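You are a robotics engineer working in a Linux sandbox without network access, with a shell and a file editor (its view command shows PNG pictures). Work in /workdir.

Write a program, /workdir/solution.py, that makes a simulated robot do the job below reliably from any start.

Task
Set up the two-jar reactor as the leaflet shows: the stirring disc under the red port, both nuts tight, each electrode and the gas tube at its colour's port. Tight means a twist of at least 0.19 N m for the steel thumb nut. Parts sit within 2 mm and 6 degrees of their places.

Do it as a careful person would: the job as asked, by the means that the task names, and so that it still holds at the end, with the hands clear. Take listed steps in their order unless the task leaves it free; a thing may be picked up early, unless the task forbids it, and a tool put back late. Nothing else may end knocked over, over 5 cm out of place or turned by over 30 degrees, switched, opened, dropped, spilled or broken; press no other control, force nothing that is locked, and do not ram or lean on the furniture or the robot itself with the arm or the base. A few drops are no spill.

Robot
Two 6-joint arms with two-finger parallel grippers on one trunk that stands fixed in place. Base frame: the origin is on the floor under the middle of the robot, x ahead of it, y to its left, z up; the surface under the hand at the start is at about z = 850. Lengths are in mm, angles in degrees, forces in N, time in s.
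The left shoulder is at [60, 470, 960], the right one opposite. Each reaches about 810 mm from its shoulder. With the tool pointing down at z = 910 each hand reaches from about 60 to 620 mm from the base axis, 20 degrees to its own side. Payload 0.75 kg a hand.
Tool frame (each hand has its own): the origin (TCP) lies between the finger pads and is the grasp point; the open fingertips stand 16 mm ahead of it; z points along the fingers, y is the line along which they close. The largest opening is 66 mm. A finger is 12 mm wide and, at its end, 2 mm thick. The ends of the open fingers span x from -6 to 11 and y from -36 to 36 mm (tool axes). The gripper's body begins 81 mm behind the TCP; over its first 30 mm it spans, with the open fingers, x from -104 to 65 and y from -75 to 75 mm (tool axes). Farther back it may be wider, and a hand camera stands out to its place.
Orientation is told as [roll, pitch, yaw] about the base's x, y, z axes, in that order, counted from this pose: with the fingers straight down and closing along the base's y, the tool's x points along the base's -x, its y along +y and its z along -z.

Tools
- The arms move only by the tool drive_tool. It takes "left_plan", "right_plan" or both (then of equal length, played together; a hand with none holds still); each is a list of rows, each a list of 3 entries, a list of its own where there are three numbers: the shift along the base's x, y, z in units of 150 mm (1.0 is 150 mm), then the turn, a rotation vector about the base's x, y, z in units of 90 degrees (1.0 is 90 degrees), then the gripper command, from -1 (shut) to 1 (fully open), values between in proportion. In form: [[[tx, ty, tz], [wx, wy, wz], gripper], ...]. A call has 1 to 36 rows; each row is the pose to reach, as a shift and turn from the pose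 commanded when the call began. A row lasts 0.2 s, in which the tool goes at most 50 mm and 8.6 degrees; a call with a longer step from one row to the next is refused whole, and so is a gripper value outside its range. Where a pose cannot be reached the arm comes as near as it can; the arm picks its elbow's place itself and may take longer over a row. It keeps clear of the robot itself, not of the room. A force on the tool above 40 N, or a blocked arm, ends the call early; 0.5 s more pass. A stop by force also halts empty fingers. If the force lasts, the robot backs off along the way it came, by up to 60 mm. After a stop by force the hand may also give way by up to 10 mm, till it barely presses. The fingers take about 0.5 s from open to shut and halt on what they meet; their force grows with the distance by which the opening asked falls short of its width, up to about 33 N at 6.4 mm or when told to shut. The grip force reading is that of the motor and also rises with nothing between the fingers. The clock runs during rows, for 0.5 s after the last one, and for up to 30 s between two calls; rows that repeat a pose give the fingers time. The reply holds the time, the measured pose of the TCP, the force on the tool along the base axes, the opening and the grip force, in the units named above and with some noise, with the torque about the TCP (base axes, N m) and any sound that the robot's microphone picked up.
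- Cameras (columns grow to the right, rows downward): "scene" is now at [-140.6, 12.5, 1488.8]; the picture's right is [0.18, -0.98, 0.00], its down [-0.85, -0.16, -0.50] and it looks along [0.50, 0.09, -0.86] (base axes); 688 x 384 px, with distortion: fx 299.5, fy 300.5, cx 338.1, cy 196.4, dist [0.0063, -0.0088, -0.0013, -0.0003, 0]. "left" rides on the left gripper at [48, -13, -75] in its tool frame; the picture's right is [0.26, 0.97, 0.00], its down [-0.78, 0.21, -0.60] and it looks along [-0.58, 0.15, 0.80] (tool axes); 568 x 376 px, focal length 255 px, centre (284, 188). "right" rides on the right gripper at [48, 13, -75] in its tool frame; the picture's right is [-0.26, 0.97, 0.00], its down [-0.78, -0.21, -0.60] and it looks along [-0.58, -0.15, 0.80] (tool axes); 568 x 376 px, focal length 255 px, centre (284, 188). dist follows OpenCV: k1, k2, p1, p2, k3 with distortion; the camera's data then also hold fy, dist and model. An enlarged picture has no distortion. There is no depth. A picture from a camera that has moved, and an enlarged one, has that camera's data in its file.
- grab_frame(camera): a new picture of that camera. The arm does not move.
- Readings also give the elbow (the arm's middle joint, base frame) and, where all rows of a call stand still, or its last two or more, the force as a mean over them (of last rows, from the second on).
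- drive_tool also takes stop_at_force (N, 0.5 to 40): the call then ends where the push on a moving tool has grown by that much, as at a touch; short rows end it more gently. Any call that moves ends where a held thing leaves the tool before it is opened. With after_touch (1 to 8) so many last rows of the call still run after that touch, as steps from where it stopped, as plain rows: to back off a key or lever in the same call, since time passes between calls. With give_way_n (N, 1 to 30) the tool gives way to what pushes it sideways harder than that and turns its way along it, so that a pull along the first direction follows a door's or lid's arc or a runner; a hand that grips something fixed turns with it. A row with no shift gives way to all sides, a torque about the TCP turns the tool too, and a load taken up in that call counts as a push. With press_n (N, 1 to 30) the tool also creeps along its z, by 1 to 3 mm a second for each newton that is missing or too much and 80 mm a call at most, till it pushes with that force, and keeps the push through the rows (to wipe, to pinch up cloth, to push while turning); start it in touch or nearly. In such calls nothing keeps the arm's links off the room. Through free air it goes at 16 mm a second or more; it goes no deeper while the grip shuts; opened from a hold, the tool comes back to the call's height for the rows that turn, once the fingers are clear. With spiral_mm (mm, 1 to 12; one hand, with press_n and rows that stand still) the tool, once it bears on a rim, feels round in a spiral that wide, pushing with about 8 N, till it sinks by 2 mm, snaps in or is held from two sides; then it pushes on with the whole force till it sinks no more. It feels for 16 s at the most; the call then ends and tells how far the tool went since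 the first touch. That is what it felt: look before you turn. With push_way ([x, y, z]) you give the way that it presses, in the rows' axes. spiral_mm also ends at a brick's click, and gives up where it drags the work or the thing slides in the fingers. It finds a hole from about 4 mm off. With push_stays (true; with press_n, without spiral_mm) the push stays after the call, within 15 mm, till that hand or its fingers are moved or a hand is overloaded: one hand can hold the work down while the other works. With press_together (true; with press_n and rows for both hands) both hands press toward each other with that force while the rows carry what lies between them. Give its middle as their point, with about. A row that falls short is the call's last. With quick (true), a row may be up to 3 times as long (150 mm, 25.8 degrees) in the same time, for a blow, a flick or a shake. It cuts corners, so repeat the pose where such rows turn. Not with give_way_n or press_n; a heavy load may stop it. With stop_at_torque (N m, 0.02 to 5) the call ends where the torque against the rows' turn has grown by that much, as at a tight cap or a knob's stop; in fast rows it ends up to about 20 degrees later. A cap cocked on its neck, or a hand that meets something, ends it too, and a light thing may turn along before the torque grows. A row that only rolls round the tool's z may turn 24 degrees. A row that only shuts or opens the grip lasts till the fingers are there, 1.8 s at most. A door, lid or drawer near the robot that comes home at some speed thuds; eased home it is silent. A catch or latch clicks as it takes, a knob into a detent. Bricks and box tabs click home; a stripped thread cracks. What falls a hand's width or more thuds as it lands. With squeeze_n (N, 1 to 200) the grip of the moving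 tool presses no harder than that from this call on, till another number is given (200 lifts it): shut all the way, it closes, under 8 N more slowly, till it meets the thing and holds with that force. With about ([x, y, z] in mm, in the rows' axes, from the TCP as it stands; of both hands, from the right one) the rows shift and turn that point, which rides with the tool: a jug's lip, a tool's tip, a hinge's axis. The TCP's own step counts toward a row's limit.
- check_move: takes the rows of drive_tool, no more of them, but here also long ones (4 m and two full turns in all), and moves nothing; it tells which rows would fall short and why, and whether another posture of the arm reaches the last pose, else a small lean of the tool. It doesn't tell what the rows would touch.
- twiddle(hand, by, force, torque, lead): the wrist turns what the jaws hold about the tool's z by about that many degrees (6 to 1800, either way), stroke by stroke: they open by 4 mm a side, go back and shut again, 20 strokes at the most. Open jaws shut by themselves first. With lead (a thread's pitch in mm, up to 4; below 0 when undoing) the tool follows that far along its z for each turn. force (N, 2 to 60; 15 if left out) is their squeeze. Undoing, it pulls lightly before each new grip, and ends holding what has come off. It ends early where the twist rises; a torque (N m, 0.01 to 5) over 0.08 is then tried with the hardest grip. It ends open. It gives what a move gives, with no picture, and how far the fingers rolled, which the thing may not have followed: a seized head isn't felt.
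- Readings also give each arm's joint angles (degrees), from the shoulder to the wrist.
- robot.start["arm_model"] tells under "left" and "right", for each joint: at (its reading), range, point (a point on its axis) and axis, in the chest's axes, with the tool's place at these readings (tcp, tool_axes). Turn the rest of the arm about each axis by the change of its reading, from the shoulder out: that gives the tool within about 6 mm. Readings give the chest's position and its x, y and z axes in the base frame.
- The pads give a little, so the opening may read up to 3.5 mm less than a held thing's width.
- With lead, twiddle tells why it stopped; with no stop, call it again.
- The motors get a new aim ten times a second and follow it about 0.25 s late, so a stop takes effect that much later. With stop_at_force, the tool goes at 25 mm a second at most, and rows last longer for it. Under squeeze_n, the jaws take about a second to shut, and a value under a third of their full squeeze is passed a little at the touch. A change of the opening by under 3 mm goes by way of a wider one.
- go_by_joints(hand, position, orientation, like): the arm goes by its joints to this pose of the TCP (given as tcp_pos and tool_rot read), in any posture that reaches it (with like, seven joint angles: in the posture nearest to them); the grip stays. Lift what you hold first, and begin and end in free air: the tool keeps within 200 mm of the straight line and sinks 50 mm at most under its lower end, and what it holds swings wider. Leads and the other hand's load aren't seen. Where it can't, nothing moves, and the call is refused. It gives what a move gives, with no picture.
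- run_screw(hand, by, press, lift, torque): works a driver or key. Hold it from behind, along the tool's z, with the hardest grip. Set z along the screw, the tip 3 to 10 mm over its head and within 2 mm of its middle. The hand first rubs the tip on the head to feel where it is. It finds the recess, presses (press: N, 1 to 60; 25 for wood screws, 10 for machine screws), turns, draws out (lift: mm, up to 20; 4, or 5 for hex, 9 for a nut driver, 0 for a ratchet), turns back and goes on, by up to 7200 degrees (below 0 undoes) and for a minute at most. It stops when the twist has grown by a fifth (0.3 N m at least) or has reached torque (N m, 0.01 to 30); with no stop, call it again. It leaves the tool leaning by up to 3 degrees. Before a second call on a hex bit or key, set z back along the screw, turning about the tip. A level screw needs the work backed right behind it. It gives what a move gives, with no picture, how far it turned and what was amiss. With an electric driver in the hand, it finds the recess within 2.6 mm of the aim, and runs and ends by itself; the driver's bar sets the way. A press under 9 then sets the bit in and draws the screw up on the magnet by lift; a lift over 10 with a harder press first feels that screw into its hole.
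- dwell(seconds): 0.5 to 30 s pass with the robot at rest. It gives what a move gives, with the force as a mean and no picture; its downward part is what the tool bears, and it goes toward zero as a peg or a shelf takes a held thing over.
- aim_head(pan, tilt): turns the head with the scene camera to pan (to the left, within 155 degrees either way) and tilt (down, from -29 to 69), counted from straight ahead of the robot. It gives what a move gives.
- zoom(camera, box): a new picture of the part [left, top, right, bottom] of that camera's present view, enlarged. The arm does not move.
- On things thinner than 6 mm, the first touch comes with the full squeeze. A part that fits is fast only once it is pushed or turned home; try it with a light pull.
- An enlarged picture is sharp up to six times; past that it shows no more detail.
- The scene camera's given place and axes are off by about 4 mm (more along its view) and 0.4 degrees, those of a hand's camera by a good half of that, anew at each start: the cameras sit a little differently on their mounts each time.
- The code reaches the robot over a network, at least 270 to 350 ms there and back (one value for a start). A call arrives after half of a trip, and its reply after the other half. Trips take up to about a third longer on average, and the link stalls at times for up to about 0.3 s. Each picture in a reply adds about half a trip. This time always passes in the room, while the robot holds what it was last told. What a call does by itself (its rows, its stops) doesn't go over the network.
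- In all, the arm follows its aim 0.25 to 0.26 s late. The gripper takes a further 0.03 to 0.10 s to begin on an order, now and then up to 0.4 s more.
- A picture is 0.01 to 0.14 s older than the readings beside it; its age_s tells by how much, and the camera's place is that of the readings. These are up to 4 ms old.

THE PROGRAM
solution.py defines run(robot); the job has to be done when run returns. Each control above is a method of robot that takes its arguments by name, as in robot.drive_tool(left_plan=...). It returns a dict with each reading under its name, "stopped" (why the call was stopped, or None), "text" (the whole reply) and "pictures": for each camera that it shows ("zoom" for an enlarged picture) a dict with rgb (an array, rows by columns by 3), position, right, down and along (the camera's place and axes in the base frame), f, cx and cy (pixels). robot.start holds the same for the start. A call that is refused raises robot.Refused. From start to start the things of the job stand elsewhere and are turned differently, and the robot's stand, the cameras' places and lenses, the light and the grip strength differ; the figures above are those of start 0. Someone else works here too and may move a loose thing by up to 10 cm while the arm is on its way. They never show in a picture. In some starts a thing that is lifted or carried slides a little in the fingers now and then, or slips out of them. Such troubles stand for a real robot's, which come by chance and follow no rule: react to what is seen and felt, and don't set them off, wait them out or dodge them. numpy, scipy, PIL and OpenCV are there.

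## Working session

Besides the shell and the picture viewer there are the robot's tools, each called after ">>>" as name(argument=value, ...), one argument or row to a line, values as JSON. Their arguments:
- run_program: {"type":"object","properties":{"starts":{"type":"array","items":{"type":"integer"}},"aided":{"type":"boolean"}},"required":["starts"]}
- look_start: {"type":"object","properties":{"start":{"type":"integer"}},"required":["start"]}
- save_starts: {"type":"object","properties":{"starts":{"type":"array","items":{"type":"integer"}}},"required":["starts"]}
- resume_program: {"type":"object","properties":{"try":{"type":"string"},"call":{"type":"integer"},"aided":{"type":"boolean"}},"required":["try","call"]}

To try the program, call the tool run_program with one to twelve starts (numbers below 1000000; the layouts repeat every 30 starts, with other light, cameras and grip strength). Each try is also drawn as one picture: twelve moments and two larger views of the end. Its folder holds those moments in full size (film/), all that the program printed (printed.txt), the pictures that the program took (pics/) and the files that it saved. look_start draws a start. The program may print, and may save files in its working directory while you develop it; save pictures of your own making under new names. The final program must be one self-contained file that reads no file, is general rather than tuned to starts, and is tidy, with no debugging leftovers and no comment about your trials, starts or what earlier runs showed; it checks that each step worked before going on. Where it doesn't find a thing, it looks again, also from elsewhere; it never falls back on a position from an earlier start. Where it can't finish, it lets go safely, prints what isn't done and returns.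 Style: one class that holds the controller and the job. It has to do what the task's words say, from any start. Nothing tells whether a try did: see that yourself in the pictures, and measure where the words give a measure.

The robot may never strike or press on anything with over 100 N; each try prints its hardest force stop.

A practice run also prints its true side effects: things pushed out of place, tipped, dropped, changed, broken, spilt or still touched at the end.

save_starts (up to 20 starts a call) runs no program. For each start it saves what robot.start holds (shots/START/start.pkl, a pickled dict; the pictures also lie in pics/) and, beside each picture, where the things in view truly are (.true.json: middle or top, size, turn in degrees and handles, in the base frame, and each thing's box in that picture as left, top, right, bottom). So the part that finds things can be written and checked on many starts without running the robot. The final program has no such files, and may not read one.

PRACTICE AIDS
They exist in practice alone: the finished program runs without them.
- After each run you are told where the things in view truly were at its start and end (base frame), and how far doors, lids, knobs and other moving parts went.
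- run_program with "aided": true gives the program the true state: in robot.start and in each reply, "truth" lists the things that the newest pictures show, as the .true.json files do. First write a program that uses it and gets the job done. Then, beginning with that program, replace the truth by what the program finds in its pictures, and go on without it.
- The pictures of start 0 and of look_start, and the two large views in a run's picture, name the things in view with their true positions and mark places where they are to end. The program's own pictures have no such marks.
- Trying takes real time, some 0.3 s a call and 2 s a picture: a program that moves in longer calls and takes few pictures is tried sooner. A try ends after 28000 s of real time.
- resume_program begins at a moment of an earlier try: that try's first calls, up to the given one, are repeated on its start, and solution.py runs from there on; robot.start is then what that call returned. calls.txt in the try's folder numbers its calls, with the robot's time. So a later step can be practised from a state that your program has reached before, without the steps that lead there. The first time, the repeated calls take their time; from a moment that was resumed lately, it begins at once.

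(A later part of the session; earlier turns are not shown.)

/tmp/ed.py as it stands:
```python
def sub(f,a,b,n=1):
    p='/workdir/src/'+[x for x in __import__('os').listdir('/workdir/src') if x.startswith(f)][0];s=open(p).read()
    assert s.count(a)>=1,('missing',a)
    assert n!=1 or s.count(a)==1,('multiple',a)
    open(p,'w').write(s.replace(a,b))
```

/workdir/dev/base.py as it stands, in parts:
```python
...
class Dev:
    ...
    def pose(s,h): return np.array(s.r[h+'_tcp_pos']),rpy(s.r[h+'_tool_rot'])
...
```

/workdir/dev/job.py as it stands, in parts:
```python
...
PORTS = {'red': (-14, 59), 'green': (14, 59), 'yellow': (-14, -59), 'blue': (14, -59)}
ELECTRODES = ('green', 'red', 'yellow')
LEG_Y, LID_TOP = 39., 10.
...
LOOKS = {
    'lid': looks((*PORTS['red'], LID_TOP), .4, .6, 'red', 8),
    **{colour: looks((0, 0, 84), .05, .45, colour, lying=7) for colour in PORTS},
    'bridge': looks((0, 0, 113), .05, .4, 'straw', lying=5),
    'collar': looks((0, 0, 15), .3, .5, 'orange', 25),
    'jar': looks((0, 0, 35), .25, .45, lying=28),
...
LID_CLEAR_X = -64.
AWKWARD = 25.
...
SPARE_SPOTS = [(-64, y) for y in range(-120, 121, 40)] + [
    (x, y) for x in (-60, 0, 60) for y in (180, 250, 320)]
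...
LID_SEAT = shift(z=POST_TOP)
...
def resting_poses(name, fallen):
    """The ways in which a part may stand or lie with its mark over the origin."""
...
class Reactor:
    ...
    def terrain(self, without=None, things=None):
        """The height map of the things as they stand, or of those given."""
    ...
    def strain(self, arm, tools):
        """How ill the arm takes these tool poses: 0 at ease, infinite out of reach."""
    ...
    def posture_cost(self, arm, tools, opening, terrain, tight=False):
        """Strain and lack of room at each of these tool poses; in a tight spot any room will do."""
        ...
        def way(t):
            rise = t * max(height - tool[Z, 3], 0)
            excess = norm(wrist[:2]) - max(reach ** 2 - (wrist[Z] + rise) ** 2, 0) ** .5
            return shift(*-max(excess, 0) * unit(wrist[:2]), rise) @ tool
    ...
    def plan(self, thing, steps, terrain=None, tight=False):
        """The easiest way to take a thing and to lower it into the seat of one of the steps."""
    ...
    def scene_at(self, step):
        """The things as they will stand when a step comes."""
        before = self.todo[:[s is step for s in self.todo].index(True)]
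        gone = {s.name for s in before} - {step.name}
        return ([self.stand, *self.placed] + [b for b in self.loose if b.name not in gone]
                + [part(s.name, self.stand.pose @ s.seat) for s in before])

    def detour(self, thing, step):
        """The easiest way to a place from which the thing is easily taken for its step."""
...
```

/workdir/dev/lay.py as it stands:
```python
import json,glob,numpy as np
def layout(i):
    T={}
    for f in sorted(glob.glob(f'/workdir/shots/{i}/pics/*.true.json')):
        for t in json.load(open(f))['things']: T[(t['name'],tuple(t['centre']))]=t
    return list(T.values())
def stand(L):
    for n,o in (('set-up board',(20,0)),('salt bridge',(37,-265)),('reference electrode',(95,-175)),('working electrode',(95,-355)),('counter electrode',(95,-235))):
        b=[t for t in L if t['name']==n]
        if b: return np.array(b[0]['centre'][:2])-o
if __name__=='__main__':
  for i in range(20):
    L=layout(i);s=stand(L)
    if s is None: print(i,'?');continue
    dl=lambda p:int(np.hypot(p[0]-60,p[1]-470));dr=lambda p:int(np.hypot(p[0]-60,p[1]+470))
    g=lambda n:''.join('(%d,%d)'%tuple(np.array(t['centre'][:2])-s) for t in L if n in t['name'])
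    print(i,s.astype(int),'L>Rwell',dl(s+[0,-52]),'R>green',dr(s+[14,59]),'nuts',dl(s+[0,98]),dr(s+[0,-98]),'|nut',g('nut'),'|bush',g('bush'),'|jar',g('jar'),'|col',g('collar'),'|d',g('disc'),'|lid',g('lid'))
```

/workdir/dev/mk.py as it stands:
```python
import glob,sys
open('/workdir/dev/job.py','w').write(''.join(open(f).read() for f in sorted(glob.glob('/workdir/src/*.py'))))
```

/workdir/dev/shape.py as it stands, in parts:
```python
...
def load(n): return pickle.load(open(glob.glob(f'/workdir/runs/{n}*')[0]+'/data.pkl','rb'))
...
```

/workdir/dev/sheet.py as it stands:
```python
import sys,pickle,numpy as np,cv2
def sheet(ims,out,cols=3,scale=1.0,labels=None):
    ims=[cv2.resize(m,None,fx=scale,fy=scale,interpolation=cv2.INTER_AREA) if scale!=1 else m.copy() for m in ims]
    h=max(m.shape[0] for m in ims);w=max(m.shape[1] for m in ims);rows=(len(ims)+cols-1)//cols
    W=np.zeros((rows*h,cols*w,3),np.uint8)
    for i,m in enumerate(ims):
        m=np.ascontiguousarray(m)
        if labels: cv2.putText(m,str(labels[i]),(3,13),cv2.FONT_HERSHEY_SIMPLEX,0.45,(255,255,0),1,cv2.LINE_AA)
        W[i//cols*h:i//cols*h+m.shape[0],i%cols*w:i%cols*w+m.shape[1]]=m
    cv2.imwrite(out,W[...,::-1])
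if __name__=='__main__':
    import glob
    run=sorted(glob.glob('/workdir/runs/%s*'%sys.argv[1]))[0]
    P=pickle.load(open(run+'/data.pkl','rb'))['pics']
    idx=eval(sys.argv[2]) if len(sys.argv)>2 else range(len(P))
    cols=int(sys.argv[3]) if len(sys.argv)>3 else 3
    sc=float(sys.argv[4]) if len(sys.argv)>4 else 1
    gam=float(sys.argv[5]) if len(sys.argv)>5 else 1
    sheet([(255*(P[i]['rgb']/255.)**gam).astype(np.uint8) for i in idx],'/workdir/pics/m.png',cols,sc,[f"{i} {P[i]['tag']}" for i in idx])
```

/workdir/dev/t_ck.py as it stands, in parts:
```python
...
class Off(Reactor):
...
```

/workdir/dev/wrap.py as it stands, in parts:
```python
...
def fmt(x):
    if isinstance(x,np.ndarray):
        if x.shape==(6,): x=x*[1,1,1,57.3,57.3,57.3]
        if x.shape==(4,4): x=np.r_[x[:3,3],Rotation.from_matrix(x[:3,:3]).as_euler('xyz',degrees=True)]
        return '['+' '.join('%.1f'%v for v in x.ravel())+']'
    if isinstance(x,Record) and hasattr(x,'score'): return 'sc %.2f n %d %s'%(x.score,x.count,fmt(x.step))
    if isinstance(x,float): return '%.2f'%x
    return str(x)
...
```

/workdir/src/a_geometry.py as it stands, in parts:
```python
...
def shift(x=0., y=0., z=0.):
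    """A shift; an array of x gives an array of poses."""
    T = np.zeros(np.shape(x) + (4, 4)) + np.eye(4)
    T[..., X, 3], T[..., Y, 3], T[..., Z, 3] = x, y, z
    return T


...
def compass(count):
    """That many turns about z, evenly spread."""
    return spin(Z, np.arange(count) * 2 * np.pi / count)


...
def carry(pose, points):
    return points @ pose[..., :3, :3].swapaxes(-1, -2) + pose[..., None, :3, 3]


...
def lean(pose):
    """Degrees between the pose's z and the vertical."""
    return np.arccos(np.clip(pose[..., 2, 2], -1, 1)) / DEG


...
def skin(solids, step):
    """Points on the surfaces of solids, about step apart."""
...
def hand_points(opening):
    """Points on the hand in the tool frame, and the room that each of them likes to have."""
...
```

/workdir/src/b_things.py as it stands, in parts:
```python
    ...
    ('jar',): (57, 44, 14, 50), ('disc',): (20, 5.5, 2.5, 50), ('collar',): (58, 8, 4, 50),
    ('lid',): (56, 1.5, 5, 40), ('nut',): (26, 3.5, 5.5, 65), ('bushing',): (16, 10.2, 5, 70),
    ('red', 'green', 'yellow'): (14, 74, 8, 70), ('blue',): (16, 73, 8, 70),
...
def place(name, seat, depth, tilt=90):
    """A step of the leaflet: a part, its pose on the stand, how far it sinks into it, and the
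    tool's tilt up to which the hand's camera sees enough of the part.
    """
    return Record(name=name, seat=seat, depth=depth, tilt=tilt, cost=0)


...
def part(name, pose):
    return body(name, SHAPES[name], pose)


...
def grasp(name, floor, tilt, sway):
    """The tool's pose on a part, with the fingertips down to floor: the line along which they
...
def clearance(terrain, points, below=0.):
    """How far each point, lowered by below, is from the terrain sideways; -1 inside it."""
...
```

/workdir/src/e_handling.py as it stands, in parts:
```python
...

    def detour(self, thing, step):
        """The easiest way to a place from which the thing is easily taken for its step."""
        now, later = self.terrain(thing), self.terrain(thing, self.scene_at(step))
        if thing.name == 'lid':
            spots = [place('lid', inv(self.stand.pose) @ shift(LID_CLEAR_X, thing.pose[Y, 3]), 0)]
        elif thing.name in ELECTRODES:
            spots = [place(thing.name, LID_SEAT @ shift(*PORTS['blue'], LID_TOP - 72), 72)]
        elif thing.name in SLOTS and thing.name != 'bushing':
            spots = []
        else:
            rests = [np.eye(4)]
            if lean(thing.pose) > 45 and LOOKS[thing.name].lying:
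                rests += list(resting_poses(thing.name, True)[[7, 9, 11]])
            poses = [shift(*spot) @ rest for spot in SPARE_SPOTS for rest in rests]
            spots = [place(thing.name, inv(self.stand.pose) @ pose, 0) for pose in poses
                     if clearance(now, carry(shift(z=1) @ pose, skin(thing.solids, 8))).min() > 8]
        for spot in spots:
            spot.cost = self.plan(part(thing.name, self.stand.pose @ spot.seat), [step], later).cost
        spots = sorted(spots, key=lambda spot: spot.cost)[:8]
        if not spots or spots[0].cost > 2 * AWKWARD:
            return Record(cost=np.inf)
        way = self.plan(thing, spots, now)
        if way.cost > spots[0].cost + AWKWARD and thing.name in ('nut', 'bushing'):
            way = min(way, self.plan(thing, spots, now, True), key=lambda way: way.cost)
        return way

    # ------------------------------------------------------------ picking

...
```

```bash
cd /workdir; sed -n 301,580p src/e_handling.py; cat dev/wrap.py dev/sim.py dev/t_ck.py
```

```text
        seat = self.line_up(arm, seat, depth)
        if name == 'disc' and depth:
            self.drop_in(arm, seat, depth)
        elif depth:
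            self.insert(arm, seat, [depth, SECOND_MOUTH.get(name, depth)])
            self.release(arm)
        else:
            self.glide(arm, shift(z=3) @ seat @ inv(arm.held.pose), 5)
            self.settle(arm, shift(z=-.8) @ seat @ inv(arm.held.pose), 2, 1.2, 3)
            self.release(arm)
        self.loose.append(part(name, seat))
        return self.loose[-1]

    def shift_to(self, way):
        self.take(way)
        return self.set_down(way.arm, self.stand.pose @ way.seat, way.depth)

    def sighting(self, arm, thing, like):
        """Looks at a part that should sit in the reactor; gives the fit if it shows about there."""
        arm.opening = WIDEST
        cov = (spread((6, 6, .6), 1) if thing.name == 'disc' else
               spread((1.3, 1.3, 2.5), (2, 2, .5)))
        on_stand = inv(self.stand.pose) @ thing.pose
        for distance, turn in ((70, 0), (120, 0), (70, 70)):
            thing.pose = self.stand.pose @ on_stand
            distance += 40 * (thing.name in (*LONG_PARTS, 'disc'))
            self.travel(arm, self.vantage(arm, top_of(thing), distance, spin(Z, turn * DEG) @ like))
            seat, view = self.find_seat(arm, thing.pose, extent(thing))
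            found = search([view], [part(thing.name, seat)], point(seat), cov, self.things(thing))
            found.pose = motion(found.step, point(seat)) @ seat
            self.trace('sits_' + thing.name, view, [part(thing.name, found.pose)], found)
            if confirms(thing.name, found):
                return found
        return None

    # ------------------------------------------------------------ the nuts

    def nut_grip(self, arm, nut):
        """The most upright tool pose that the arm reaches on a nut that is down on the lid."""
        spot = nut.pose[:2, 3]
        outward = np.arctan2(*(spot - arm.base[:2, 3])[::-1])
        for tilt in np.arange(0, 30) * DEG:
            tool = (shift(*spot, POST_TOP + LID_TOP + 8.5) @ spin(Z, outward) @ spin(Y, -tilt)
                    @ DOWN @ shift(z=3.5 - FINGER_TIP))
            if self.joints_for(arm, shift(z=12) @ tool)[2] > 30 * DEG:
                break
        return tool

    def nut_height(self, arm, nut):
        """Looks at a nut on its stud, corrects its place and tells how high it is over the lid."""
        seen = self.sighting(arm, nut, self.nut_grip(arm, nut))
        if not seen:
            raise Trouble('the nut is not seen on its stud')
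        nut.pose = shift(*seen.pose[:2, 3], nut.pose[Z, 3])
        return np.clip(seen.pose[Z, 3] - POST_TOP - LID_TOP, 0, NUT_DROP)

    def reset_aim(self, arm):
        """Commands the present pose outright, so that the commanded pose is known exactly."""
        pose = arm.read
        turn = Rotation.from_matrix(pose[:3, :3] @ DOWN[:3, :3].T).as_euler('xyz', degrees=True)
        with suppress(self.robot.Refused):
            self.note(self.robot.go_by_joints(
                hand=arm.name, position=list(pose[:3, 3] + arm.shoulder), orientation=list(turn),
                like=self.reply[arm.name + '_joint angles']))
            arm.aim = pose

    def roll(self, arm, angle, pace, **options):
        """Turns the last joint alone to an angle, by pace a row; tells why it was stopped."""
        turn = angle - inverse(arm.read)[5]
        turns = np.linspace(0, turn, min(2 + int(abs(turn) / pace), 36))
        return self.drive(arm, np.outer(turns, np.r_[0, 0, 0, arm.aim[:3, Z]]), **options)

    def close_on_nut(self, arm, tool, opening):
        self.settle(arm, tool, 1., 1.3, 5)
        self.grip(arm, opening)
        self.trace('gripped', gap(self.tool(arm), tool), arm.width, arm.force)
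        if arm.width < GRIPS['nut'].width - 3:
            raise Trouble('the fingers missed the nut on its stud')

    def leave_nut(self, arm):
        """Opens the fingers and lifts them straight up."""
        self.grip(arm, NUT_OPENING)
        self.glide(arm, shift(z=25) @ self.tool(arm), 8)

    def run_down(self, arm, nut):
        """Turns a nut down its stud with a light grip, stroke by stroke, till it resists."""
        height = self.nut_height(arm, nut)
        tool = self.nut_grip(arm, nut)
        rest = self.joints_for(arm, tool)[5]
        swing = min(1.6 * np.arcsin(6 / max(lean(tool @ DOWN), 6)), 140 * DEG)
        arm.opening = NUT_OPENING
        self.travel(arm, shift(z=height + 20) @ tool)
        self.reset_aim(arm)
        self.trace('screw', arm.name, lean(tool @ DOWN), height)
        self.checkpoint()
        for _ in range(int((height + 4) / PITCH * np.pi / swing) + 2):
            self.grip(arm, NUT_OPENING)
            self.glide(arm, shift(z=height + 7) @ tool @ spin(Z, inverse(arm.read)[5] - rest), 8)
            self.roll(arm, -swing, 23 * DEG)
            start = shift(z=height) @ tool @ spin(Z, -swing - rest)
            self.trace('back', gap(self.tool(arm), start), arm.twist)
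            self.close_on_nut(arm, start, GRIPS['nut'].width - 4.5)
            stopped = self.roll(arm, swing, (18 if height > 1.5 else 8) * DEG, stop_at_torque=.15)
            height = max(height - PITCH * (inverse(arm.read)[5] + swing) / (2 * np.pi), 0)
            nut.pose[Z, 3] = POST_TOP + LID_TOP + height
            self.trace('turned', (inverse(arm.read)[5] + swing) / DEG, height, gap(self.tool(arm), tool)[:3], arm.twist, arm.force, (stopped or '')[-90:-50])
            if stopped:
                break
        self.leave_nut(arm)

    def tighten(self, arm, nut):
        """Turns a nut by small steps with the full grip; gives the most twist that it bore."""
        height = self.nut_height(arm, nut)
        tool = shift(z=height / 2) @ self.nut_grip(arm, nut)
        arm.opening = NUT_OPENING
        self.travel(arm, shift(z=15) @ tool)
        self.close_on_nut(arm, tool, 0)
        step = np.r_[0, 0, 0, 2 * DEG * arm.read[:3, Z]]
        borne = last = 0
        for count in range(36):
            stopped = self.drive(arm, [step] * 3)
            borne, last = max(borne, min(last, arm.twist)), arm.twist
            self.trace('tight', inverse(arm.read)[5] / DEG, arm.twist, gap(self.tool(arm), tool)[:3], stopped)
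            if stopped or borne > TIGHT or (count > 16 and borne < .1):
                break
        self.drive(arm, [-step])
        self.leave_nut(arm)
        return borne

    def screw_on(self, nut):
        """Runs a nut that sits on its stud down to the lid and tightens it."""
        arm = min(self.arms, key=lambda arm: norm(arm.base[:2, 3] - nut.pose[:2, 3]))
        self.run_down(arm, nut)
        if self.tighten(arm, nut) < TIGHT:
            raise Trouble('the nut does not get tight')
        nut.pose[Z, 3] = POST_TOP + LID_TOP
        if self.nut_height(arm, nut) > 2.5:
            raise Trouble('the nut is not seen down on the lid')

    # ------------------------------------------------------------ the job

    def make_room(self):
        """Moves the small parts that the growing reactor would shut in."""
        for thing in [b for b in self.loose if b.name in ('nut', 'bushing')]:
            steps = [s for s in self.todo if s.name == thing.name]
            cost = min(self.plan(thing, [step], self.terrain(thing, self.scene_at(step))).cost
                       for step in steps)
            if cost > AWKWARD:
                way = self.detour(thing, steps[-1])
                if way.cost + 10 < cost:
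                    self.shift_to(way)

    def accept(self, arm, thing, seat):
        """Checks by a picture that a part sits in its seat, and counts it to the reactor."""
        seen = self.sighting(arm, thing, self.tool(arm))
        if thing.name == 'disc':
            if not seen:
                print('The disc was let go inside its jar, but is not seen to lie flat.')
        elif not seen:
            self.forget(thing)
            raise Trouble('the %s is not seen in its place' % thing.name)
        elif abs(seen.step[:3]).max() > 2.5 or norm(seen.step[3:5]) > 5 * DEG:
            thing.pose = seen.pose
            raise Trouble('the %s does not sit right' % thing.name)
        self.loose = [b for b in self.loose if b is not thing]
        self.placed.append(part(thing.name, self.stand.pose @ seat))

    def put_in(self, step):
        """Fetches a part, by way of a better place if it lies awkwardly, and seats it."""
        seat = self.stand.pose @ step.seat
        if self.missing(step.name) and step.name != 'disc' and norm(seat[:2, 3] - self.lost_at) < 40:
            arm = min(self.arms, key=lambda arm: norm(arm.base[:2, 3] - seat[:2, 3]))
            with suppress(Trouble):
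                self.loose.append(part(step.name, seat))
                wish = self.wish
                return self.accept(arm, self.loose[-1], step.seat)
            self.wish = wish
        self.look_for([step.name])
        if self.missing(step.name):
            raise Trouble('a %s is not found' % step.name)
        self.pull_out()
        things = [b for b in self.loose if b.name == step.name]
        things = [b for b in things if norm(b.pose[:3, 3] - seat[:3, 3]) < 20] or things
        way = min((self.plan(thing, [step]) for thing in things), key=lambda way: way.cost)
        if step.name == 'disc' and lean(way.thing.pose) > 5:
            way.cost += 2 * AWKWARD
        if way.cost > AWKWARD:
            other = min((self.detour(thing, step) for thing in things), key=lambda way: way.cost)
            if other.cost + 10 < way.cost:
                way = self.plan(self.shift_to(other), [step])
        if way.cost == np.inf:
            raise Trouble('there is no way to take the ' + step.name)
        self.accept(way.arm, self.shift_to(way), way.seat)

    def let_go(self):
        """Empties the hands: what they hold goes back to where it was taken from."""
        for arm in self.arms:
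            if arm.held:
                self.grip(arm, 0)
                if fits(arm.held.name, arm.width):
                    with suppress(Trouble, self.robot.Refused):
                        self.set_down(arm, *arm.source)
            if arm.held:
                if fits(arm.held.name, arm.width):
                    with suppress(Trouble, self.robot.Refused):
                        self.lay_down(arm)
                self.forget(*moved([arm.held], self.tool(arm)))
                self.release(arm)

    def lay_down(self, arm):
        """Lowers the held part to the freest of the spare spots, however it lies in the hand."""
        thing, = moved([arm.held], self.tool(arm))
        foot = np.r_[middle(thing)[:2], extent(thing)[:, Z].min()]
        tools = shift(*(np.c_[SPARE_SPOTS, np.ones(len(SPARE_SPOTS))] - foot).T) @ self.tool(arm)
        room = clearance(self.terrain(), carry(tools, extent(arm.held))).min(1)
        costs = self.posture_cost(arm, tools, arm.width, self.terrain()) - 5 * room
        self.travel(arm, tools[costs.argmin()], 20)

    def persist(self, action, *arguments):
        """Does something, and after a mishap again, each time a little differently."""
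        for attempt in range(ATTEMPTS):
            self.unrest = 5 * attempt
            try:
                return action(*arguments)
            except (Trouble, self.robot.Refused) as trouble:
                print('Mishap: %s.' % trouble)
                self.trace('trouble', trouble)
                self.let_go()
        raise Trouble('%d attempts have failed' % ATTEMPTS)

    def survey(self):
        """Finds the board, calibrates the arms and finds the parts."""
        self.find_stand()
        for arm in self.arms:
            self.persist(self.calibrate, arm)
        self.persist(self.look_for, LOOKS, False)
        self.unknown = []

    def work(self):
        """Does the steps of the leaflet in their order."""
        doing = 'finding the parts'
        try:
            self.survey()
            with suppress(Trouble):
                self.persist(self.pull_out)
                self.persist(self.make_room)
            while self.todo:
                doing = 'placing the ' + self.todo[0].name
                self.persist(self.put_in, self.todo[0])
                self.step_done()
                if self.todo.pop(0).name == 'nut':
                    doing = 'tightening the nut'
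                    self.persist(self.screw_on, self.placed[-1])
            print('The reactor is set up.')
        except (Trouble, self.robot.Refused) as trouble:
            print('Stopped while %s: %s.' % (doing, trouble))
            print('Not done:', ', '.join(step.name for step in self.todo))
        for arm in self.arms:
            with suppress(Trouble, self.robot.Refused):
                self.park(arm)

    def trace(self, *items):
        pass

    def checkpoint(self):
        pass

    def step_done(self):
        pass


def run(robot):
    Reactor(robot).work()
import sys,pickle,time,os
sys.path.insert(0,'/workdir/dev')
from job import *
import job,lay
np.set_printoptions(precision=1,suppress=True,linewidth=250,floatmode='fixed')
NAMES={'cell jar':'jar','stirring disc':'disc','sealing collar':'collar','cell lid':'lid','steel thumb nut':'nut','bushing':'bushing','working electrode':'red','reference electrode':'green','counter electrode':'yellow','gas tube':'blue','salt bridge':'bridge'}
class Proxy:
    def __init__(s,robot): s.r=robot;s.start=robot.start;s.Refused=robot.Refused;s.n=0;s.truth={};s.f=open('calls.log','w');s.t=0;s.pics=0;s.keep(robot.start)
    def keep(s,r):
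        s.now=r.get('truth') or []
        if isinstance(s.now,dict): s.now=s.now.get('things',[])
        for t in s.now: s.truth[(t['name'],tuple(np.round(np.array(t['centre'])/1)))]=t
    def __getattr__(s,k):
        def call(**kw):
            s.n+=1;r=getattr(s.r,k)(**kw);s.keep(r);s.t=r.get('time_s',s.t);s.pics+=bool(r.get('pictures'))
            print(s.n,s.t,k,{a:(len(b) if 'plan' in a else b) for a,b in kw.items()},r['stopped'],'|',' / '.join(l for l in r['text'].split('\n') if not l.startswith(('left_','right_','chest','head','time_s')))[:600],file=s.f,flush=True)
            return r
        return call
def fmt(x):
    if isinstance(x,np.ndarray):
        if x.shape==(6,): x=x*[1,1,1,57.3,57.3,57.3]
        if x.shape==(4,4): x=np.r_[x[:3,3],Rotation.from_matrix(x[:3,:3]).as_euler('xyz',degrees=True)]
        return '['+' '.join('%.1f'%v for v in x.ravel())+']'
    if isinstance(x,Record) and hasattr(x,'score'): return 'sc %.2f n %d %s'%(x.score,x.count,fmt(x.step))
    if isinstance(x,float): return '%.2f'%x
    return str(x)
def overlay(view,bodies,others=()):
    img=view.rgb.copy()
    for u in project(view,contour(view,bodies,others)[0]): cv2.circle(img,(int(u[0]*16),int(u[1]*16)),12,(255,0,255),-1,cv2.LINE_AA,4)
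    return img
class Enough(Exception): pass
class Dev(Reactor):
    def __init__(s,robot,state=None):
        s.log=open('log.txt','w');os.makedirs('ov',exist_ok=True);s.views=[]
        if state is None: super().__init__(Proxy(robot))
        else:
            s.robot=Proxy(robot);d=pickle.load(open(state,'rb'));s.robot.n=d.pop('n');s.robot.start=d.pop('start');s.__dict__.update(d);s.ground=piled(np.full(CELLS,TABLE,np.float32),[s.board,s.shades[1],*[body('base',[tube(105,-110,-50),tube(70,-50,60)],arm.base) for arm in s.arms]])
    def go(s,most=5):
        s.most=most
        try: s.work()
        except Enough: print('cut off at',s.todo[0].name if s.todo else 'end')
        print('%ds %d pics cpu %d'%(s.robot.t,s.robot.pics,time.process_time()))
    def let_go(s):
        s.most-=1
        if s.most<0 or s.robot.t>2600: raise Enough()
        super().let_go()
    def checkpoint(s):
        d={k:v for k,v in s.__dict__.items() if k not in('robot','log','views','ground')};d['mapped']=(None,None);d['n']=s.robot.n;d['start']=s.robot.start
        pickle.dump(d,open('ck%d.pkl'%s.robot.n,'wb'));s.trace('checkpoint')
    def trace(s,tag,*items):
        items=list(items)
        if items and hasattr(items[0],'rgb'):
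            v,b=items[:2];items=items[2:];cv2.imwrite('ov/%03d_%s.jpg'%(s.robot.n,tag),overlay(v,b)[...,::-1],[1,90])
            s.views.append(dict(n=s.robot.n,tag=tag,pose=v.pose,focal=v.focal,centre=v.centre,covers=v.covers,bodies=[(x.name,x.pose) for x in b]));pickle.dump(s.views,open('views.pkl','wb'))
        print(s.robot.n,'%.0fs'%s.robot.t,tag,*map(fmt,items),file=s.log,flush=True)
        if tag=='trouble': s.truth_now(*NAMES.values(),'jar stand')
    def look(s,arm):
        v=super().look(arm);s.trace('look',v,s.landmarks(),arm.name[0],v.found);return v
    def true_parts(s,origin):
        out=[]
        for t in s.robot.truth.values():
            if t['name'] in NAMES:
                n=NAMES[t['name']];c=np.array(t['centre'])-origin;h=skin(SHAPES[n],8)[:,2].max()
                T=shift(c[0],c[1],t['foot_top_z'][0]-856 if not t['tilt'] else c[2]-h/2)@spin(Z,(t['yaw']+90)*DEG if n in LONG_PARTS else 0)
                if not any(b.name==n and norm(b.pose[:2,3]-T[:2,3])<6 for b in out): out.append(part(n,T))
        return out
    def step_done(s):
        if not hasattr(s,'org'): return
        s.truth_now(s.todo[0].name,'jar stand');s.checkpoint()
    def survey(s):
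        super().survey()
        if not s.robot.truth: return
        s.org=np.r_[lay.stand(list(s.robot.truth.values())),856];T=s.true_parts(s.org);out=[];s.truths=list(s.robot.truth.values())
        for b in s.loose:
            t=min([x for x in T if x.name==b.name] or [b],key=lambda x:norm(middle(x)-middle(b)));e=norm(middle(t)[:2]-middle(b)[:2])
            if e>2.5 or t is b or 2<lean(b.pose): out.append('%s(%d,%d):%.0fmm,%.0fdeg'%(b.name,*b.pose[:2,3],e,lean(b.pose)))
        print('survey %ds %d pics cpu %d'%(s.robot.t,s.robot.pics,time.process_time()),'missing',[n for n in LOOKS if s.missing(n)],*out)
        s.checkpoint()
    def truth_now(s,*names):
        if not hasattr(s,'org'): return
        s.trace('truth',[(NAMES.get(t['name'],t['name']),fmt(np.array(t['centre'])-s.org),t['tilt']) for t in s.robot.now if NAMES.get(t['name'],t['name']) in names])
"""A crude kinematic stand-in for the robot with perfect vision: exercises the code paths and the planner."""
from wrap import *
import traceback
from lay import layout,stand
def perfect(*a,**k): return Record(step=np.zeros(6),cov=spread(.3,.1),score=.9,count=200)
job.search=job.fit=perfect;job.FRICTION_LAG=np.zeros(6)
job.matched=lambda view,thing,others,doubt:Record(**vars(perfect()),pose=thing.pose)
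job.convincing=lambda *a:True
class Refused(Exception): pass
class Rob:
    Refused=Refused
    def __init__(s,i,owner): s.start=pickle.load(open(f'/workdir/shots/{i}/start.pkl','rb'));s.o=owner;s.n=0;s.t=0;s.pics=0
    def reply(s,stopped=None):
        r=dict(s.start);r['stopped']=stopped;s.n+=1
        for a in s.o.arms:
            r[a.name+'_tcp_pos']=a.true[:3,3]+a.shoulder;r[a.name+'_tool_rot']=Rotation.from_matrix(a.true[:3,:3]@DOWN[:3,:3].T).as_euler('xyz',degrees=True);r[a.name+'_grip_width']=a.w
            r[a.name+'_wrist_torque']=-a.true[:3,2]*(.4 if s.o.turns>6 else 0)
        return r
    def drive_tool(s,**k):
        stopped=None
        for a in s.o.arms:
            if a.name+'_plan' in k:
                R=k[a.name+'_plan'];assert 1<=len(R)<=36;prev=a.true;s.t+=.9+.2*len(R)
                for t,w,g in R:
                    T=nudged(a.true,np.r_[np.array(t)*150,np.array(w)*90*DEG]);d=gap(T,prev);prev=T
                    if not(norm(d[:3])<=50 and (norm(d[3:])<=8.6*DEG or (norm(d[3:])<24*DEG and norm(d[:3])<1e-6))): raise Refused('step %s'%fmt(d))
                    q=inverse(T)
                    if (q<JOINT_RANGE[0]-.09).any() or (q>JOINT_RANGE[1]+.02).any(): s.o.note_once('range %s'%np.round(q/DEG))
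                    if s.o.travelling:
                        P=hand_points(a.w)[0]
                        if a.held: P=np.r_[P,carry(a.held.pose,skin(a.held.solids,8))]
                        c=clearance(s.o.terrain(),carry(a.base@T,P))
                        if c.min()<0: s.o.note_once('touch at %s pt %s -> %s from %s to %s in %s'%(fmt(a.base@T),fmt(P[c.argmin()]),fmt(carry(a.base@T,P)[c.argmin()]),fmt(a.base@a.true),fmt(s.o.goal),'/'.join(f.name for f in traceback.extract_stack()[-9:-4])))
                if a.held:
                    low=(a.base@T@a.held.pose)[2,3]
                    if s.o.floor is not None and low<s.o.floor: T=shift(z=s.o.floor-low)@T
                a.true=T;a.w=max((g+1)*33,s.o.wmin)
                if 'stop_at_torque' in k:
                    s.o.turns+=abs(Rotation.from_rotvec(np.array(R[1][1])*90*DEG).magnitude())*(len(R)-1)/6.283
                    if s.o.turns>6: stopped='torque'
        return s.reply(stopped)
    def go_by_joints(s,hand,position,orientation,like): return s.reply()
class Sim(Reactor):
    show=()
    def __init__(s,i):
        s.floor=None;s.wmin=0;s.turns=0;s.travelling=False;s.noted=-9;s.i=i
        super().__init__(Rob(i%20,s));s.org,L=pickle.load(open('/workdir/dev/db.pkl','rb'))[i];s.loose=[part(*x) for x in L]
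        for arm in s.arms: arm.base=shift(*arm.shoulder-s.org);arm.true=arm.read=shift(270,30*arm.side,210)@DOWN;arm.parked=True;arm.w=66
        bases=[body('base',[tube(105,-110,-50),tube(70,-50,60)],arm.base) for arm in s.arms]
        s.ground=piled(s.ground,[s.board,s.shades[1],*bases]);s.unknown=[]
        s.spots=free_ground(s.terrain(things=[s.stand]),16,6)+12*UP;s.likely=np.ones(len(s.spots));s.wish=s.likely.copy()
    def survey(s): pass
    def look_for(s,*a): pass
    def let_go(s): raise KeyboardInterrupt
    def note_once(s,m):
        if s.robot.n>s.noted+3: print('   !',s.robot.n,s.todo[0].name if s.todo else '',m)
        s.noted=s.robot.n
    def travel(s,*a):
        s.travelling=True;s.goal=a[1];super().travel(*a);s.travelling=False
    def picture(s,arm,*a): s.robot.pics+=1;return s.aimed(arm,view_of(s.robot.start['pictures'][arm.name],None))
    def take(s,way): s.wmin=GRIPS[way.thing.name].width-1;s.floor=None;super().take(way)
    def pull_out(s): s.wmin=0;super().pull_out()
    def screw_on(s,nut): s.wmin=25;s.turns=0;super().screw_on(nut);s.turns=0
    def look(s,arm): return s.picture(arm)
    def insert(s,arm,seat,m): s.floor=seat[2,3];super().insert(arm,seat,m);s.floor=None
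    def trace(s,*a):
        if a[0]=='plan': s.plans.append('%s:%s%d%s/%d'%(a[1][:3],a[2][0],a[3],'s%d'%a[7] if a[7] else '',a[4]))
        if a[0]=='pull': s.plans.append('pull%d'%min(a[3],999))
        if a[0] in s.show: print(s.robot.n,*[fmt(x) for x in a if not hasattr(x,'rgb')])
if __name__=='__main__':
    for i in sys.argv[1:]:
        t=time.process_time();s=Sim(int(i));s.plans=[];print('==',i,s.org[:2]);
        try: s.work()
        except KeyboardInterrupt: pass
        print(' '.join(s.plans),'| calls',s.robot.n,'pics',s.robot.pics,'t %d cpu %d'%(s.robot.t,time.process_time()-t),flush=True)
from wrap import *
class Off(Reactor):
    def __init__(s,f):
        d=pickle.load(open(f,'rb'));s.robot=Record(start=d.pop('start'));s.__dict__.update(d)
        s.ground=piled(np.full(CELLS,TABLE,np.float32),[s.board,s.shades[1],*[body('base',[tube(105,-110,-50),tube(70,-50,60)],arm.base) for arm in s.arms]])
```

```bash
cd /workdir/dev; python3 mk.py; (timeout 550 python3 sim.py 0 10 13 > /tmp/s1.out 2>&1 &) ; cat > t_a.py <<'E'
from t_ck import *
for f,name in (('/workdir/runs/026_start2/ck115.pkl','bushing'),('/workdir/runs/026_start13/ck39.pkl','nut')):
    try: s=Off(f)
    except Exception as e: print(e, os.listdir(os.path.dirname(f)));continue
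    print(f,[x.name for x in s.todo][:3])
    for thing in [b for b in s.loose if b.name==name]:
        t=time.process_time()
        steps=[x for x in s.todo if x.name==name]
        cost=min(s.plan(thing,[st],s.terrain(thing,s.scene_at(st))).cost for st in steps)
        w=s.detour(thing,steps[-1])
        print(name,fmt(thing.pose),'later cost',cost,'detour',w.cost,*( (w.arm.name,w.hold.tilt,w.hold.sway,fmt(w.seat)) if w.cost<1e9 else ()),'cpu %.1f'%(time.process_time()-t))
        if w.cost<1e9:
            w2=s.plan(part(name,s.stand.pose@w.seat),[steps[0]]);print('   then',w2.cost)
E
timeout 500 python3 t_a.py; sleep 30; cat /tmp/s1.out
```

```text
/workdir/runs/026_start2/ck115.pkl ['jar', 'jar', 'disc']
bushing [-75.0 96.9 -0.0 0.0 -0.1 -0.0] later cost 1.0 detour 0.17620196117561893 left 0 0 [-64.0 0.0 0.0 0.0 0.0 0.0] cpu 4.2
   then 0.11713622744591898
bushing [136.1 -233.6 -6.0 0.0 0.0 0.0] later cost 31.937834090022438 detour 17.340340724179722 right 15 -4 [-64.0 0.0 0.0 0.0 0.0 0.0] cpu 10.2
   then 0.11713622744591898
bushing [78.3 -27.8 8.0 -2.1 90.0 173.5] later cost inf detour inf cpu 28.2
/workdir/runs/026_start13/ck39.pkl ['jar', 'jar', 'disc']
nut [70.9 8.5 -0.0 -0.0 -0.0 0.0] later cost inf detour 4.6069252386995085 left 25 0 [-64.0 0.0 0.0 0.0 0.0 0.0] cpu 4.5
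   then 0.1111111111111111
nut [75.3 -123.8 0.0 -0.0 -0.0 0.0] later cost inf detour 201.92723913103526 left 50 -4 [-64.0 0.0 0.0 0.0 0.0 0.0] cpu 14.1
   then 0.1111111111111111
== 0 [285.0  10.0]
The reactor is set up.
pull7 pull2 nut:r-20/10 jar:l10/0 jar:l0/0 dis:l0/0 col:l10/0 col:l0/0 lid:r10/0 nut:l5/0 nut:r10/0 bus:l0/0 bus:l10/0 bus:r-20/2 gre:r30/4 red:r30/4 yel:r5/0 blu:r-10/0 bri:r20/2 | calls 564 pics 153 t 1024 cpu 85
```

```bash
cd /workdir/dev; cat > t_b.py <<'E'
from t_ck import *
s=Off('/workdir/runs/026_start2/ck115.pkl')
print([(b.name,fmt(b.pose[:3,3])) for b in s.loose]); print(s.arms[0].base[:3,3])
thing=[b for b in s.loose if b.name=='bushing' and lean(b.pose)>45][0]
terrain=s.terrain(without=thing)
turns=compass(72)
for tilt in range(-120,121,10):
    hold=grasp('bushing',10.2,tilt*DEG,0)
    picks=thing.pose@turns@hold
    out=[]
    for arm in s.arms:
        st=s.strain(arm,picks)
        pts,wish=hand_points(26)
        room=clearance(terrain,carry(picks,pts)).min(-1)
        pc=s.posture_cost(arm,picks,26,terrain)
        k=np.argmax(np.where(np.isfinite(st),room-st/1000,-5))
        out.append('%s room %.1f strain %.0f cost %.0f lean %.0f'%(arm.name,room[k],st[k],pc.min(),lean(picks[k]@DOWN)))
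    print(tilt,*out,sep=' | ')
E
python3 t_b.py; cat /tmp/s1.out
```

```text
[('collar', '[46.3 293.3 0.0]'), ('collar', '[-45.7 309.4 0.1]'), ('jar', '[-28.1 182.0 0.2]'), ('nut', '[94.4 106.6 0.1]'), ('jar', '[70.7 180.3 0.0]'), ('disc', '[-0.1 399.1 -3.5]'), ('bushing', '[-75.0 96.9 -0.0]'), ('nut', '[73.2 -98.0 0.0]'), ('lid', '[-15.3 -302.4 0.2]'), ('green', '[96.4 -174.0 5.0]'), ('yellow', '[96.5 -233.8 5.0]'), ('blue', '[95.7 -294.9 6.9]'), ('bridge', '[37.2 -264.5 14.7]'), ('red', '[94.4 -353.6 5.0]'), ('bushing', '[136.1 -233.6 -6.0]'), ('bushing', '[78.3 -27.8 8.0]')]
[-319.7  458.4  103.9]
-120 | left room -1.0 strain inf cost inf lean 150 | right room -1.0 strain 5 cost inf lean 69
-110 | left room -1.0 strain 7 cost inf lean 67 | right room -1.0 strain 0 cost inf lean 57
-100 | left room -1.0 strain 0 cost inf lean 56 | right room -1.0 strain 0 cost inf lean 56
-90 | left room -1.0 strain 0 cost inf lean 30 | right room 15.0 strain 5 cost 5 lean 10
-80 | left room 15.0 strain 4 cost 4 lean 14 | right room 12.0 strain 0 cost 2 lean 14
-70 | left room 9.0 strain 1 cost inf lean 21 | right room 9.0 strain 6 cost inf lean 21
-60 | left room -1.0 strain 0 cost inf lean 30 | right room -1.0 strain 0 cost inf lean 31
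-50 | left room -1.0 strain 0 cost inf lean 40 | right room -1.0 strain 0 cost inf lean 41
-40 | left room -1.0 strain 0 cost inf lean 50 | right room -1.0 strain 0 cost inf lean 52
-30 | left room -1.0 strain 0 cost inf lean 60 | right room -1.0 strain 0 cost inf lean 60
-20 | left room -1.0 strain 0 cost inf lean 70 | right room -1.0 strain 0 cost inf lean 70
-10 | left room -1.0 strain 1 cost inf lean 80 | right room -1.0 strain 1 cost inf lean 80
0 | left room -1.0 strain 4 cost inf lean 90 | right room -1.0 strain 4 cost inf lean 90
10 | left room -1.0 strain 1 cost inf lean 80 | right room -1.0 strain 1 cost inf lean 80
20 | left room -1.0 strain 0 cost inf lean 70 | right room -1.0 strain 0 cost inf lean 70
30 | left room -1.0 strain 0 cost inf lean 60 | right room -1.0 strain 0 cost inf lean 60
40 | left room -1.0 strain 0 cost inf lean 50 | right room -1.0 strain 0 cost inf lean 50
50 | left room -1.0 strain 0 cost inf lean 40 | right room -1.0 strain 0 cost inf lean 40
60 | left room -1.0 strain 0 cost inf lean 30 | right room -1.0 strain 0 cost inf lean 30
70 | left room 4.5 strain 0 cost inf lean 21 | right room 4.5 strain 4 cost inf lean 21
80 | left room 12.0 strain 2 cost 2 lean 14 | right room 9.0 strain 7 cost 24 lean 10
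90 | left room -1.0 strain 2 cost inf lean 80 | right room 12.0 strain 3 cost 3 lean 10
100 | left room -1.0 strain 5 cost inf lean 80 | right room -1.0 strain 2 cost inf lean 27
110 | left room -1.0 strain 13 cost inf lean 76 | right room -1.0 strain 5 cost inf lean 40
120 | left room 1.5 strain inf cost inf lean 30 | right room -1.0 strain 13 cost inf lean 81
== 0 [285.0  10.0]
The reactor is set up.
pull7 pull2 nut:r-20/10 jar:l10/0 jar:l0/0 dis:l0/0 col:l10/0 col:l0/0 lid:r10/0 nut:l5/0 nut:r10/0 bus:l0/0 bus:l10/0 bus:r-20/2 gre:r30/4 red:r30/4 yel:r5/0 blu:r-10/0 bri:r20/2 | calls 564 pics 153 t 1024 cpu 85
```

```bash
cd /workdir/dev; cat ed.py; python3 - <<'E'
from ed import *
sub('b',"('bushing',): (16, 10.2, 5, 70)","('bushing',): (16, 10.2, 5, 90)")
E
python3 mk.py; timeout 400 python3 t_a.py; cat /tmp/s1.out
```

```text
def sub(f,a,b,n=1):
    p='/workdir/src/'+[x for x in __import__('os').listdir('/workdir/src') if x.startswith(f)][0];s=open(p).read()
    assert s.count(a)>=1,('missing',a)
    assert n!=1 or s.count(a)==1,('multiple',a)
    open(p,'w').write(s.replace(a,b))
/workdir/runs/026_start2/ck115.pkl ['jar', 'jar', 'disc']
bushing [-75.0 96.9 -0.0 0.0 -0.1 -0.0] later cost 1.0 detour 0.17620196117561893 left 0 0 [-64.0 0.0 0.0 0.0 0.0 0.0] cpu 4.2
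   then 0.11713622744591898
bushing [136.1 -233.6 -6.0 0.0 0.0 0.0] later cost 31.937834090022438 detour 17.340340724179722 right 15 -4 [-64.0 0.0 0.0 0.0 0.0 0.0] cpu 11.4
   then 0.11713622744591898
bushing [78.3 -27.8 8.0 -2.1 90.0 173.5] later cost inf detour inf cpu 36.5
/workdir/runs/026_start13/ck39.pkl ['jar', 'jar', 'disc']
nut [70.9 8.5 -0.0 -0.0 -0.0 0.0] later cost inf detour 4.6069252386995085 left 25 0 [-64.0 0.0 0.0 0.0 0.0 0.0] cpu 4.2
   then 0.1111111111111111
nut [75.3 -123.8 0.0 -0.0 -0.0 0.0] later cost inf detour 201.92723913103526 left 50 -4 [-64.0 0.0 0.0 0.0 0.0 0.0] cpu 13.5
   then 0.1111111111111111
== 0 [285.0  10.0]
The reactor is set up.
pull7 pull2 nut:r-20/10 jar:l10/0 jar:l0/0 dis:l0/0 col:l10/0 col:l0/0 lid:r10/0 nut:l5/0 nut:r10/0 bus:l0/0 bus:l10/0 bus:r-20/2 gre:r30/4 red:r30/4 yel:r5/0 blu:r-10/0 bri:r20/2 | calls 564 pics 153 t 1024 cpu 85
== 10 [435.0  60.0]
The reactor is set up.
pull4 pull2 nut:l45/17 bus:r40s4/180 bus:r10s-12/65 jar:l20/1 jar:l0/0 dis:l0/0 col:l20/1 col:l0/0 lid:r-40/16 nut:l-5/1 nut:r15/1 bus:l5/0 bus:l5/0 bus:l20/2 gre:r35/13 gre:l-35/7 red:r-60/17 yel:r30/4 blu:r40/23 bri:r-50/15 | calls 628 pics 169 t 1190 cpu 125
```

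```bash
cd /workdir/dev; python3 - <<'E'
from ed import *
s=open('/workdir/src/e_handling.py').read()
a=s.index("    def detour(self, thing, step):");b=s.index("    # ------------------------------------------------------------ picking")
new='''    def stopovers(self, thing):
        """Lists of places where a thing may be set down on its way: upright, or still lying."""
        name, back = thing.name, inv(self.stand.pose)
        if name == 'lid':
            return [[place(name, back @ shift(LID_CLEAR_X, thing.pose[Y, 3]), 0)]]
        if name in ELECTRODES:
            return [[place(name, LID_SEAT @ shift(*PORTS['blue'], LID_TOP - 72), 72)]]
        if name in ('blue', 'bridge'):
            return []
        rests = [np.eye(4)[None]]
        if lean(thing.pose) > 45 and LOOKS[name].lying:
            rests.append(resting_poses(name, True)[[7, 9, 11]])
        terrain, points = self.terrain(thing), skin(thing.solids, 8)
        return [[place(name, back @ pose, 0) for spot in SPARE_SPOTS for pose in shift(*spot) @ poses
                 if clearance(terrain, carry(pose, points), -1).min() > 8] for poses in rests]

    def detour(self, thing, step):
        """The easiest way to a place from which the thing is easily taken for its step."""
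        now, later = self.terrain(thing), self.terrain(thing, self.scene_at(step))
        ways = [Record(cost=np.inf)]
        for spots in self.stopovers(thing):
            for spot in spots:
                there = part(thing.name, self.stand.pose @ spot.seat)
                spot.cost = self.plan(there, [step], later).cost
            spots = sorted(spots, key=lambda spot: spot.cost)[:8]
            if spots and spots[0].cost < 2 * AWKWARD:
                ways.append(self.plan(thing, spots, now))
                if ways[-1].cost < spots[0].cost + AWKWARD:
                    break
                if thing.name in ('nut', 'bushing'):
                    ways.append(self.plan(thing, spots, now, True))
        return min(ways, key=lambda way: way.cost)

'''
open('/workdir/src/e_handling.py','w').write(s[:a]+new+s[b:])
E
python3 mk.py; timeout 400 python3 t_a.py; cat /tmp/s1.out | tail -4
```

```text
/workdir/runs/026_start2/ck115.pkl ['jar', 'jar', 'disc']
bushing [-75.0 96.9 -0.0 0.0 -0.1 -0.0] later cost 1.0 detour 0.17620196117561893 left 0 0 [-64.0 0.0 0.0 0.0 0.0 0.0] cpu 4.2
   then 0.11713622744591898
bushing [136.1 -233.6 -6.0 0.0 0.0 0.0] later cost 31.937834090022438 detour 17.340340724179722 right 15 -4 [-64.0 0.0 0.0 0.0 0.0 0.0] cpu 10.1
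   then 0.11713622744591898
bushing [78.3 -27.8 8.0 -2.1 90.0 173.5] later cost inf detour 36.20237131639119 left 75 0 [-52.0 -40.0 8.0 -180.0 90.0 0.0] cpu 53.8
   then 5.4444444444444455
/workdir/runs/026_start13/ck39.pkl ['jar', 'jar', 'disc']
nut [70.9 8.5 -0.0 -0.0 -0.0 0.0] later cost inf detour 4.6069252386995085 left 25 0 [-64.0 0.0 0.0 0.0 0.0 0.0] cpu 4.9
   then 0.1111111111111111
nut [75.3 -123.8 0.0 -0.0 -0.0 0.0] later cost inf detour 201.92723913103526 left 50 -4 [-64.0 0.0 0.0 0.0 0.0 0.0] cpu 15.1
   then 0.1111111111111111
pull4 pull2 nut:l45/17 bus:r40s4/180 bus:r10s-12/65 jar:l20/1 jar:l0/0 dis:l0/0 col:l20/1 col:l0/0 lid:r-40/16 nut:l-5/1 nut:r15/1 bus:l5/0 bus:l5/0 bus:l20/2 gre:r35/13 gre:l-35/7 red:r-60/17 yel:r30/4 blu:r40/23 bri:r-50/15 | calls 628 pics 169 t 1190 cpu 125
== 13 [435.0  10.0]
The reactor is set up.
nut:l25/4 nut:l50s-4/201 jar:l30/4 jar:l10/0 dis:l10/0 col:l30/4 col:l10/0 lid:r-25/8 nut:l10/0 nut:r15/1 bus:l15/1 bus:l10/0 bus:r15/1 gre:r25/15 gre:l-40/12 red:r-50/11 yel:r20/2 blu:r35/7 bri:r-45/9 | calls 590 pics 156 t 1093 cpu 104<sys>:0: UserWarning: Gimbal lock detected. Setting third angle to zero since it is not possible to uniquely determine all angles.
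```

```bash
cd /workdir/dev; cat x_jar.py | head -40; cat ov.py; grep -n -A12 "plan disc" ../runs/026_start15/log.txt | cut -c1-220 | head -30; python3 -c "
import json
for t in json.load(open('/workdir/shots/0/pics/000_scene.true.json')):
    if 'disc' in t['name']: print(t)
" 2>&1 | head; ls /workdir/shots/0 /workdir/shots/0/pics
```

```text
from wrap import *
class X(Dev):
    def descend(s,arm,aim,seat,mouths):
        height,slack=s.miss(arm,seat)[Z],0.
        for _ in range(40):
            mouth=max([m for m in mouths if m-2.5<height],default=-9)
            drop=np.clip(min(height-mouth-6,height+1),2.2,12)
            if s.sink(arm,aim,drop): raise Trouble('stopped')
            before,height=height,s.miss(arm,seat)[Z]
            slack=slack+drop-(before-height) if before-height<.5*drop else 0
            s.trace('down',s.miss(arm,seat),slack,arm.force)
            if height<5 or slack>5: break
        return height,slack
    def wobble(s,arm,seat,r,twist,n=12,**o):
        tool=s.tool(arm);c=np.r_[seat[:2,3],(tool@arm.held.pose)[Z,3]];m=s.miss(arm,seat)
        path=[]
        for k in range(1,n+1):
            a=2*np.pi*k/(n-2);e=k<n
            path.append(s.reading_for(arm,motion([-m[0]+e*r*np.cos(a),-m[1]+e*r*np.sin(a),0,0,0,e*twist*DEG*np.sin(2*a)],c)@tool))
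        return s.send(arm,path,**o)
    def variant(s,v,arm,seat,k):
        if v=='circ': s.wobble(arm,seat,1+.5*k,0)
        if v=='twist': s.wobble(arm,seat,0,5)
        if v=='both': s.wobble(arm,seat,1+.5*k,5)
        if v=='press': s.wobble(arm,seat,1+.5*k,5,press_n=3,push_way=s.downward(arm))
        if v=='spiral': s.send(arm,[arm.read]*2,press_n=4,spiral_mm=3,push_way=s.downward(arm))
        if v=='turn':
            tool=s.tool(arm);c=np.r_[seat[:2,3],50];m=s.miss(arm,seat);sg=(1,-1,-1,1)[k]
            s.send(arm,[s.reading_for(arm,motion([-m[0]*j/5,-m[1]*j/5,0,0,0,sg*4*j*DEG],c)@tool) for j in range(1,6)],eager=1)
    def trial(s,first):
        s.survey();open('/workdir/dev/truth_%d.pkl'%first,'wb').write(pickle.dumps((s.org,s.truths,s.loose)))
        s.most=3;step=s.todo[first%2];V=['circ','twist','both','press','spiral','turn'];res=[]
        def get():
            s.look_for(['jar']);way=min((s.plan(b,step) for b in s.loose if b.name=='jar'),key=lambda w:w.cost);s.take(way);return way
        way=s.persist(get);arm=way.arm;n=0
        for rep in range(12):
            if rep%4==0: seat0=s.line_up(arm,s.stand.pose@way.seat,12)
            else: s.measure_held(arm)
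            yaw=s.dice.uniform(-15,15);seat=seat0@spin(Z,yaw*DEG);off=s.dice.normal(size=2)*.4;seat=shift(*off)@seat
            s.settle(arm,shift(z=20)@seat@inv(arm.held.pose),1.2,3,3)
import sys,glob,os,cv2
from sheet import sheet
run=sorted(glob.glob('/workdir/runs/%s*'%sys.argv[1]),key=len)[0];fs=[]
if os.path.exists('/workdir/pics/m.png'): os.remove('/workdir/pics/m.png')
for a in sys.argv[2].split(','): fs+=sorted(glob.glob(run+'/'+a[1:]+'*.png' if a[0]=='/' else run+'/ov/*'+a+'*'))
sheet([cv2.imread(f)[...,::-1] for f in fs],'/workdir/pics/m.png',int(sys.argv[3]) if len(sys.argv)>3 else 3,float(sys.argv[4]) if len(sys.argv)>4 else 1,[os.path.basename(f)[:-4] for f in fs])
150:237 514s plan disc left 20 2.15 [13.0 280.2 0.0 0.0 0.0 -0.0] [0.0 52.0 18.0 0.0 0.0 -45.0] 0
151-239 525s look l sc 0.71 n 35 [0.3 -0.4 -0.4 -0.0 -0.0 0.0]
152-240 525s see_disc sc 0.82 n 63 [0.3 -5.4 0.1 0.1 -0.1 0.0] True [13.3 274.8 0.2 0.1 -0.1 0.0] 0.65
153-243 529s see_disc sc 0.70 n 62 [0.1 0.0 0.1 0.0 -0.0 0.0] True [13.4 274.8 0.3 0.1 -0.1 0.0] 0.65
154-249 537s grip [-0.2 0.4 0.3 0.0 -0.0 0.3] 18.00
155-250 539s checkpoint
156-252 544s held sc 0.48 n 39 [-0.1 0.3 0.2 0.2 0.0 0.0] sc 0.62 n 39 [-0.3 0.4 0.6 2.7 2.8 -0.1]
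157-253 544s look l sc 0.50 n 739 [-0.4 0.2 0.1 0.1 -0.0 -0.1]
158-254 544s host sc 0.62 n 783 [-1.3 0.2 -0.0 0.0 0.0 0.4]
159-263 560s over [0.4 -1.4 49.2 -0.3 -0.4 -0.4] [5.5 -7.8 9.4] 18.90
160-268 567s look l sc 0.68 n 924 [-0.3 -0.2 0.1 -0.1 -0.0 -0.0]
161-269 567s host sc 0.65 n 880 [0.3 -0.0 0.1 -0.0 -0.0 -0.3]
162-269 567s sits_disc sc 0.32 n 64 [3.9 17.7 -0.0 -0.1 -0.0 0.0]
Traceback (most recent call last):
  File "<string>", line 4, in <module>
    if 'disc' in t['name']: print(t)
                 ~^^^^^^^^
TypeError: string indices must be integers, not 'str'
/workdir/shots/0:
pics
start.pkl

/workdir/shots/0/pics:
000_left.json
000_left.png
000_left.true.json
000_right.json
000_right.png
000_right.true.json
000_scene.json
000_scene.png
000_scene.true.json
```

```bash
cd /workdir/dev; python3 -c "
import json
for f in ('left','scene','right'):
  d=json.load(open('/workdir/shots/0/pics/000_%s.true.json'%f))
  for t in (d['things'] if isinstance(d,dict) else d):
    if 'disc' in t['name']: print(t)
"; python3 ov.py 026_start15 240_see,243_see,252_held,sits_disc 3 .8; ls ../runs/026_start15/pics | head -5
```

```text
{'name': 'stirring disc', 'centre': [323.0, 330.0, 861.0], 'size': [20.0, 20.0, 10.0], 'yaw': 68.0, 'tilt': 0, 'foot_top_z': [856.0, 866.0], 'box': [416, 160, 433, 174]}
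{'name': 'stirring disc', 'centre': [323.0, 330.0, 861.0], 'size': [20.0, 20.0, 10.0], 'yaw': 68.0, 'tilt': 0, 'foot_top_z': [856.0, 866.0], 'box': [249, 143, 257, 150]}
{'name': 'stirring disc', 'centre': [323.0, 330.0, 861.0], 'size': [20.0, 20.0, 10.0], 'yaw': 68.0, 'tilt': 0, 'foot_top_z': [856.0, 866.0]}
000_left.json
000_left.png
000_right.json
000_right.png
000_scene.json
```

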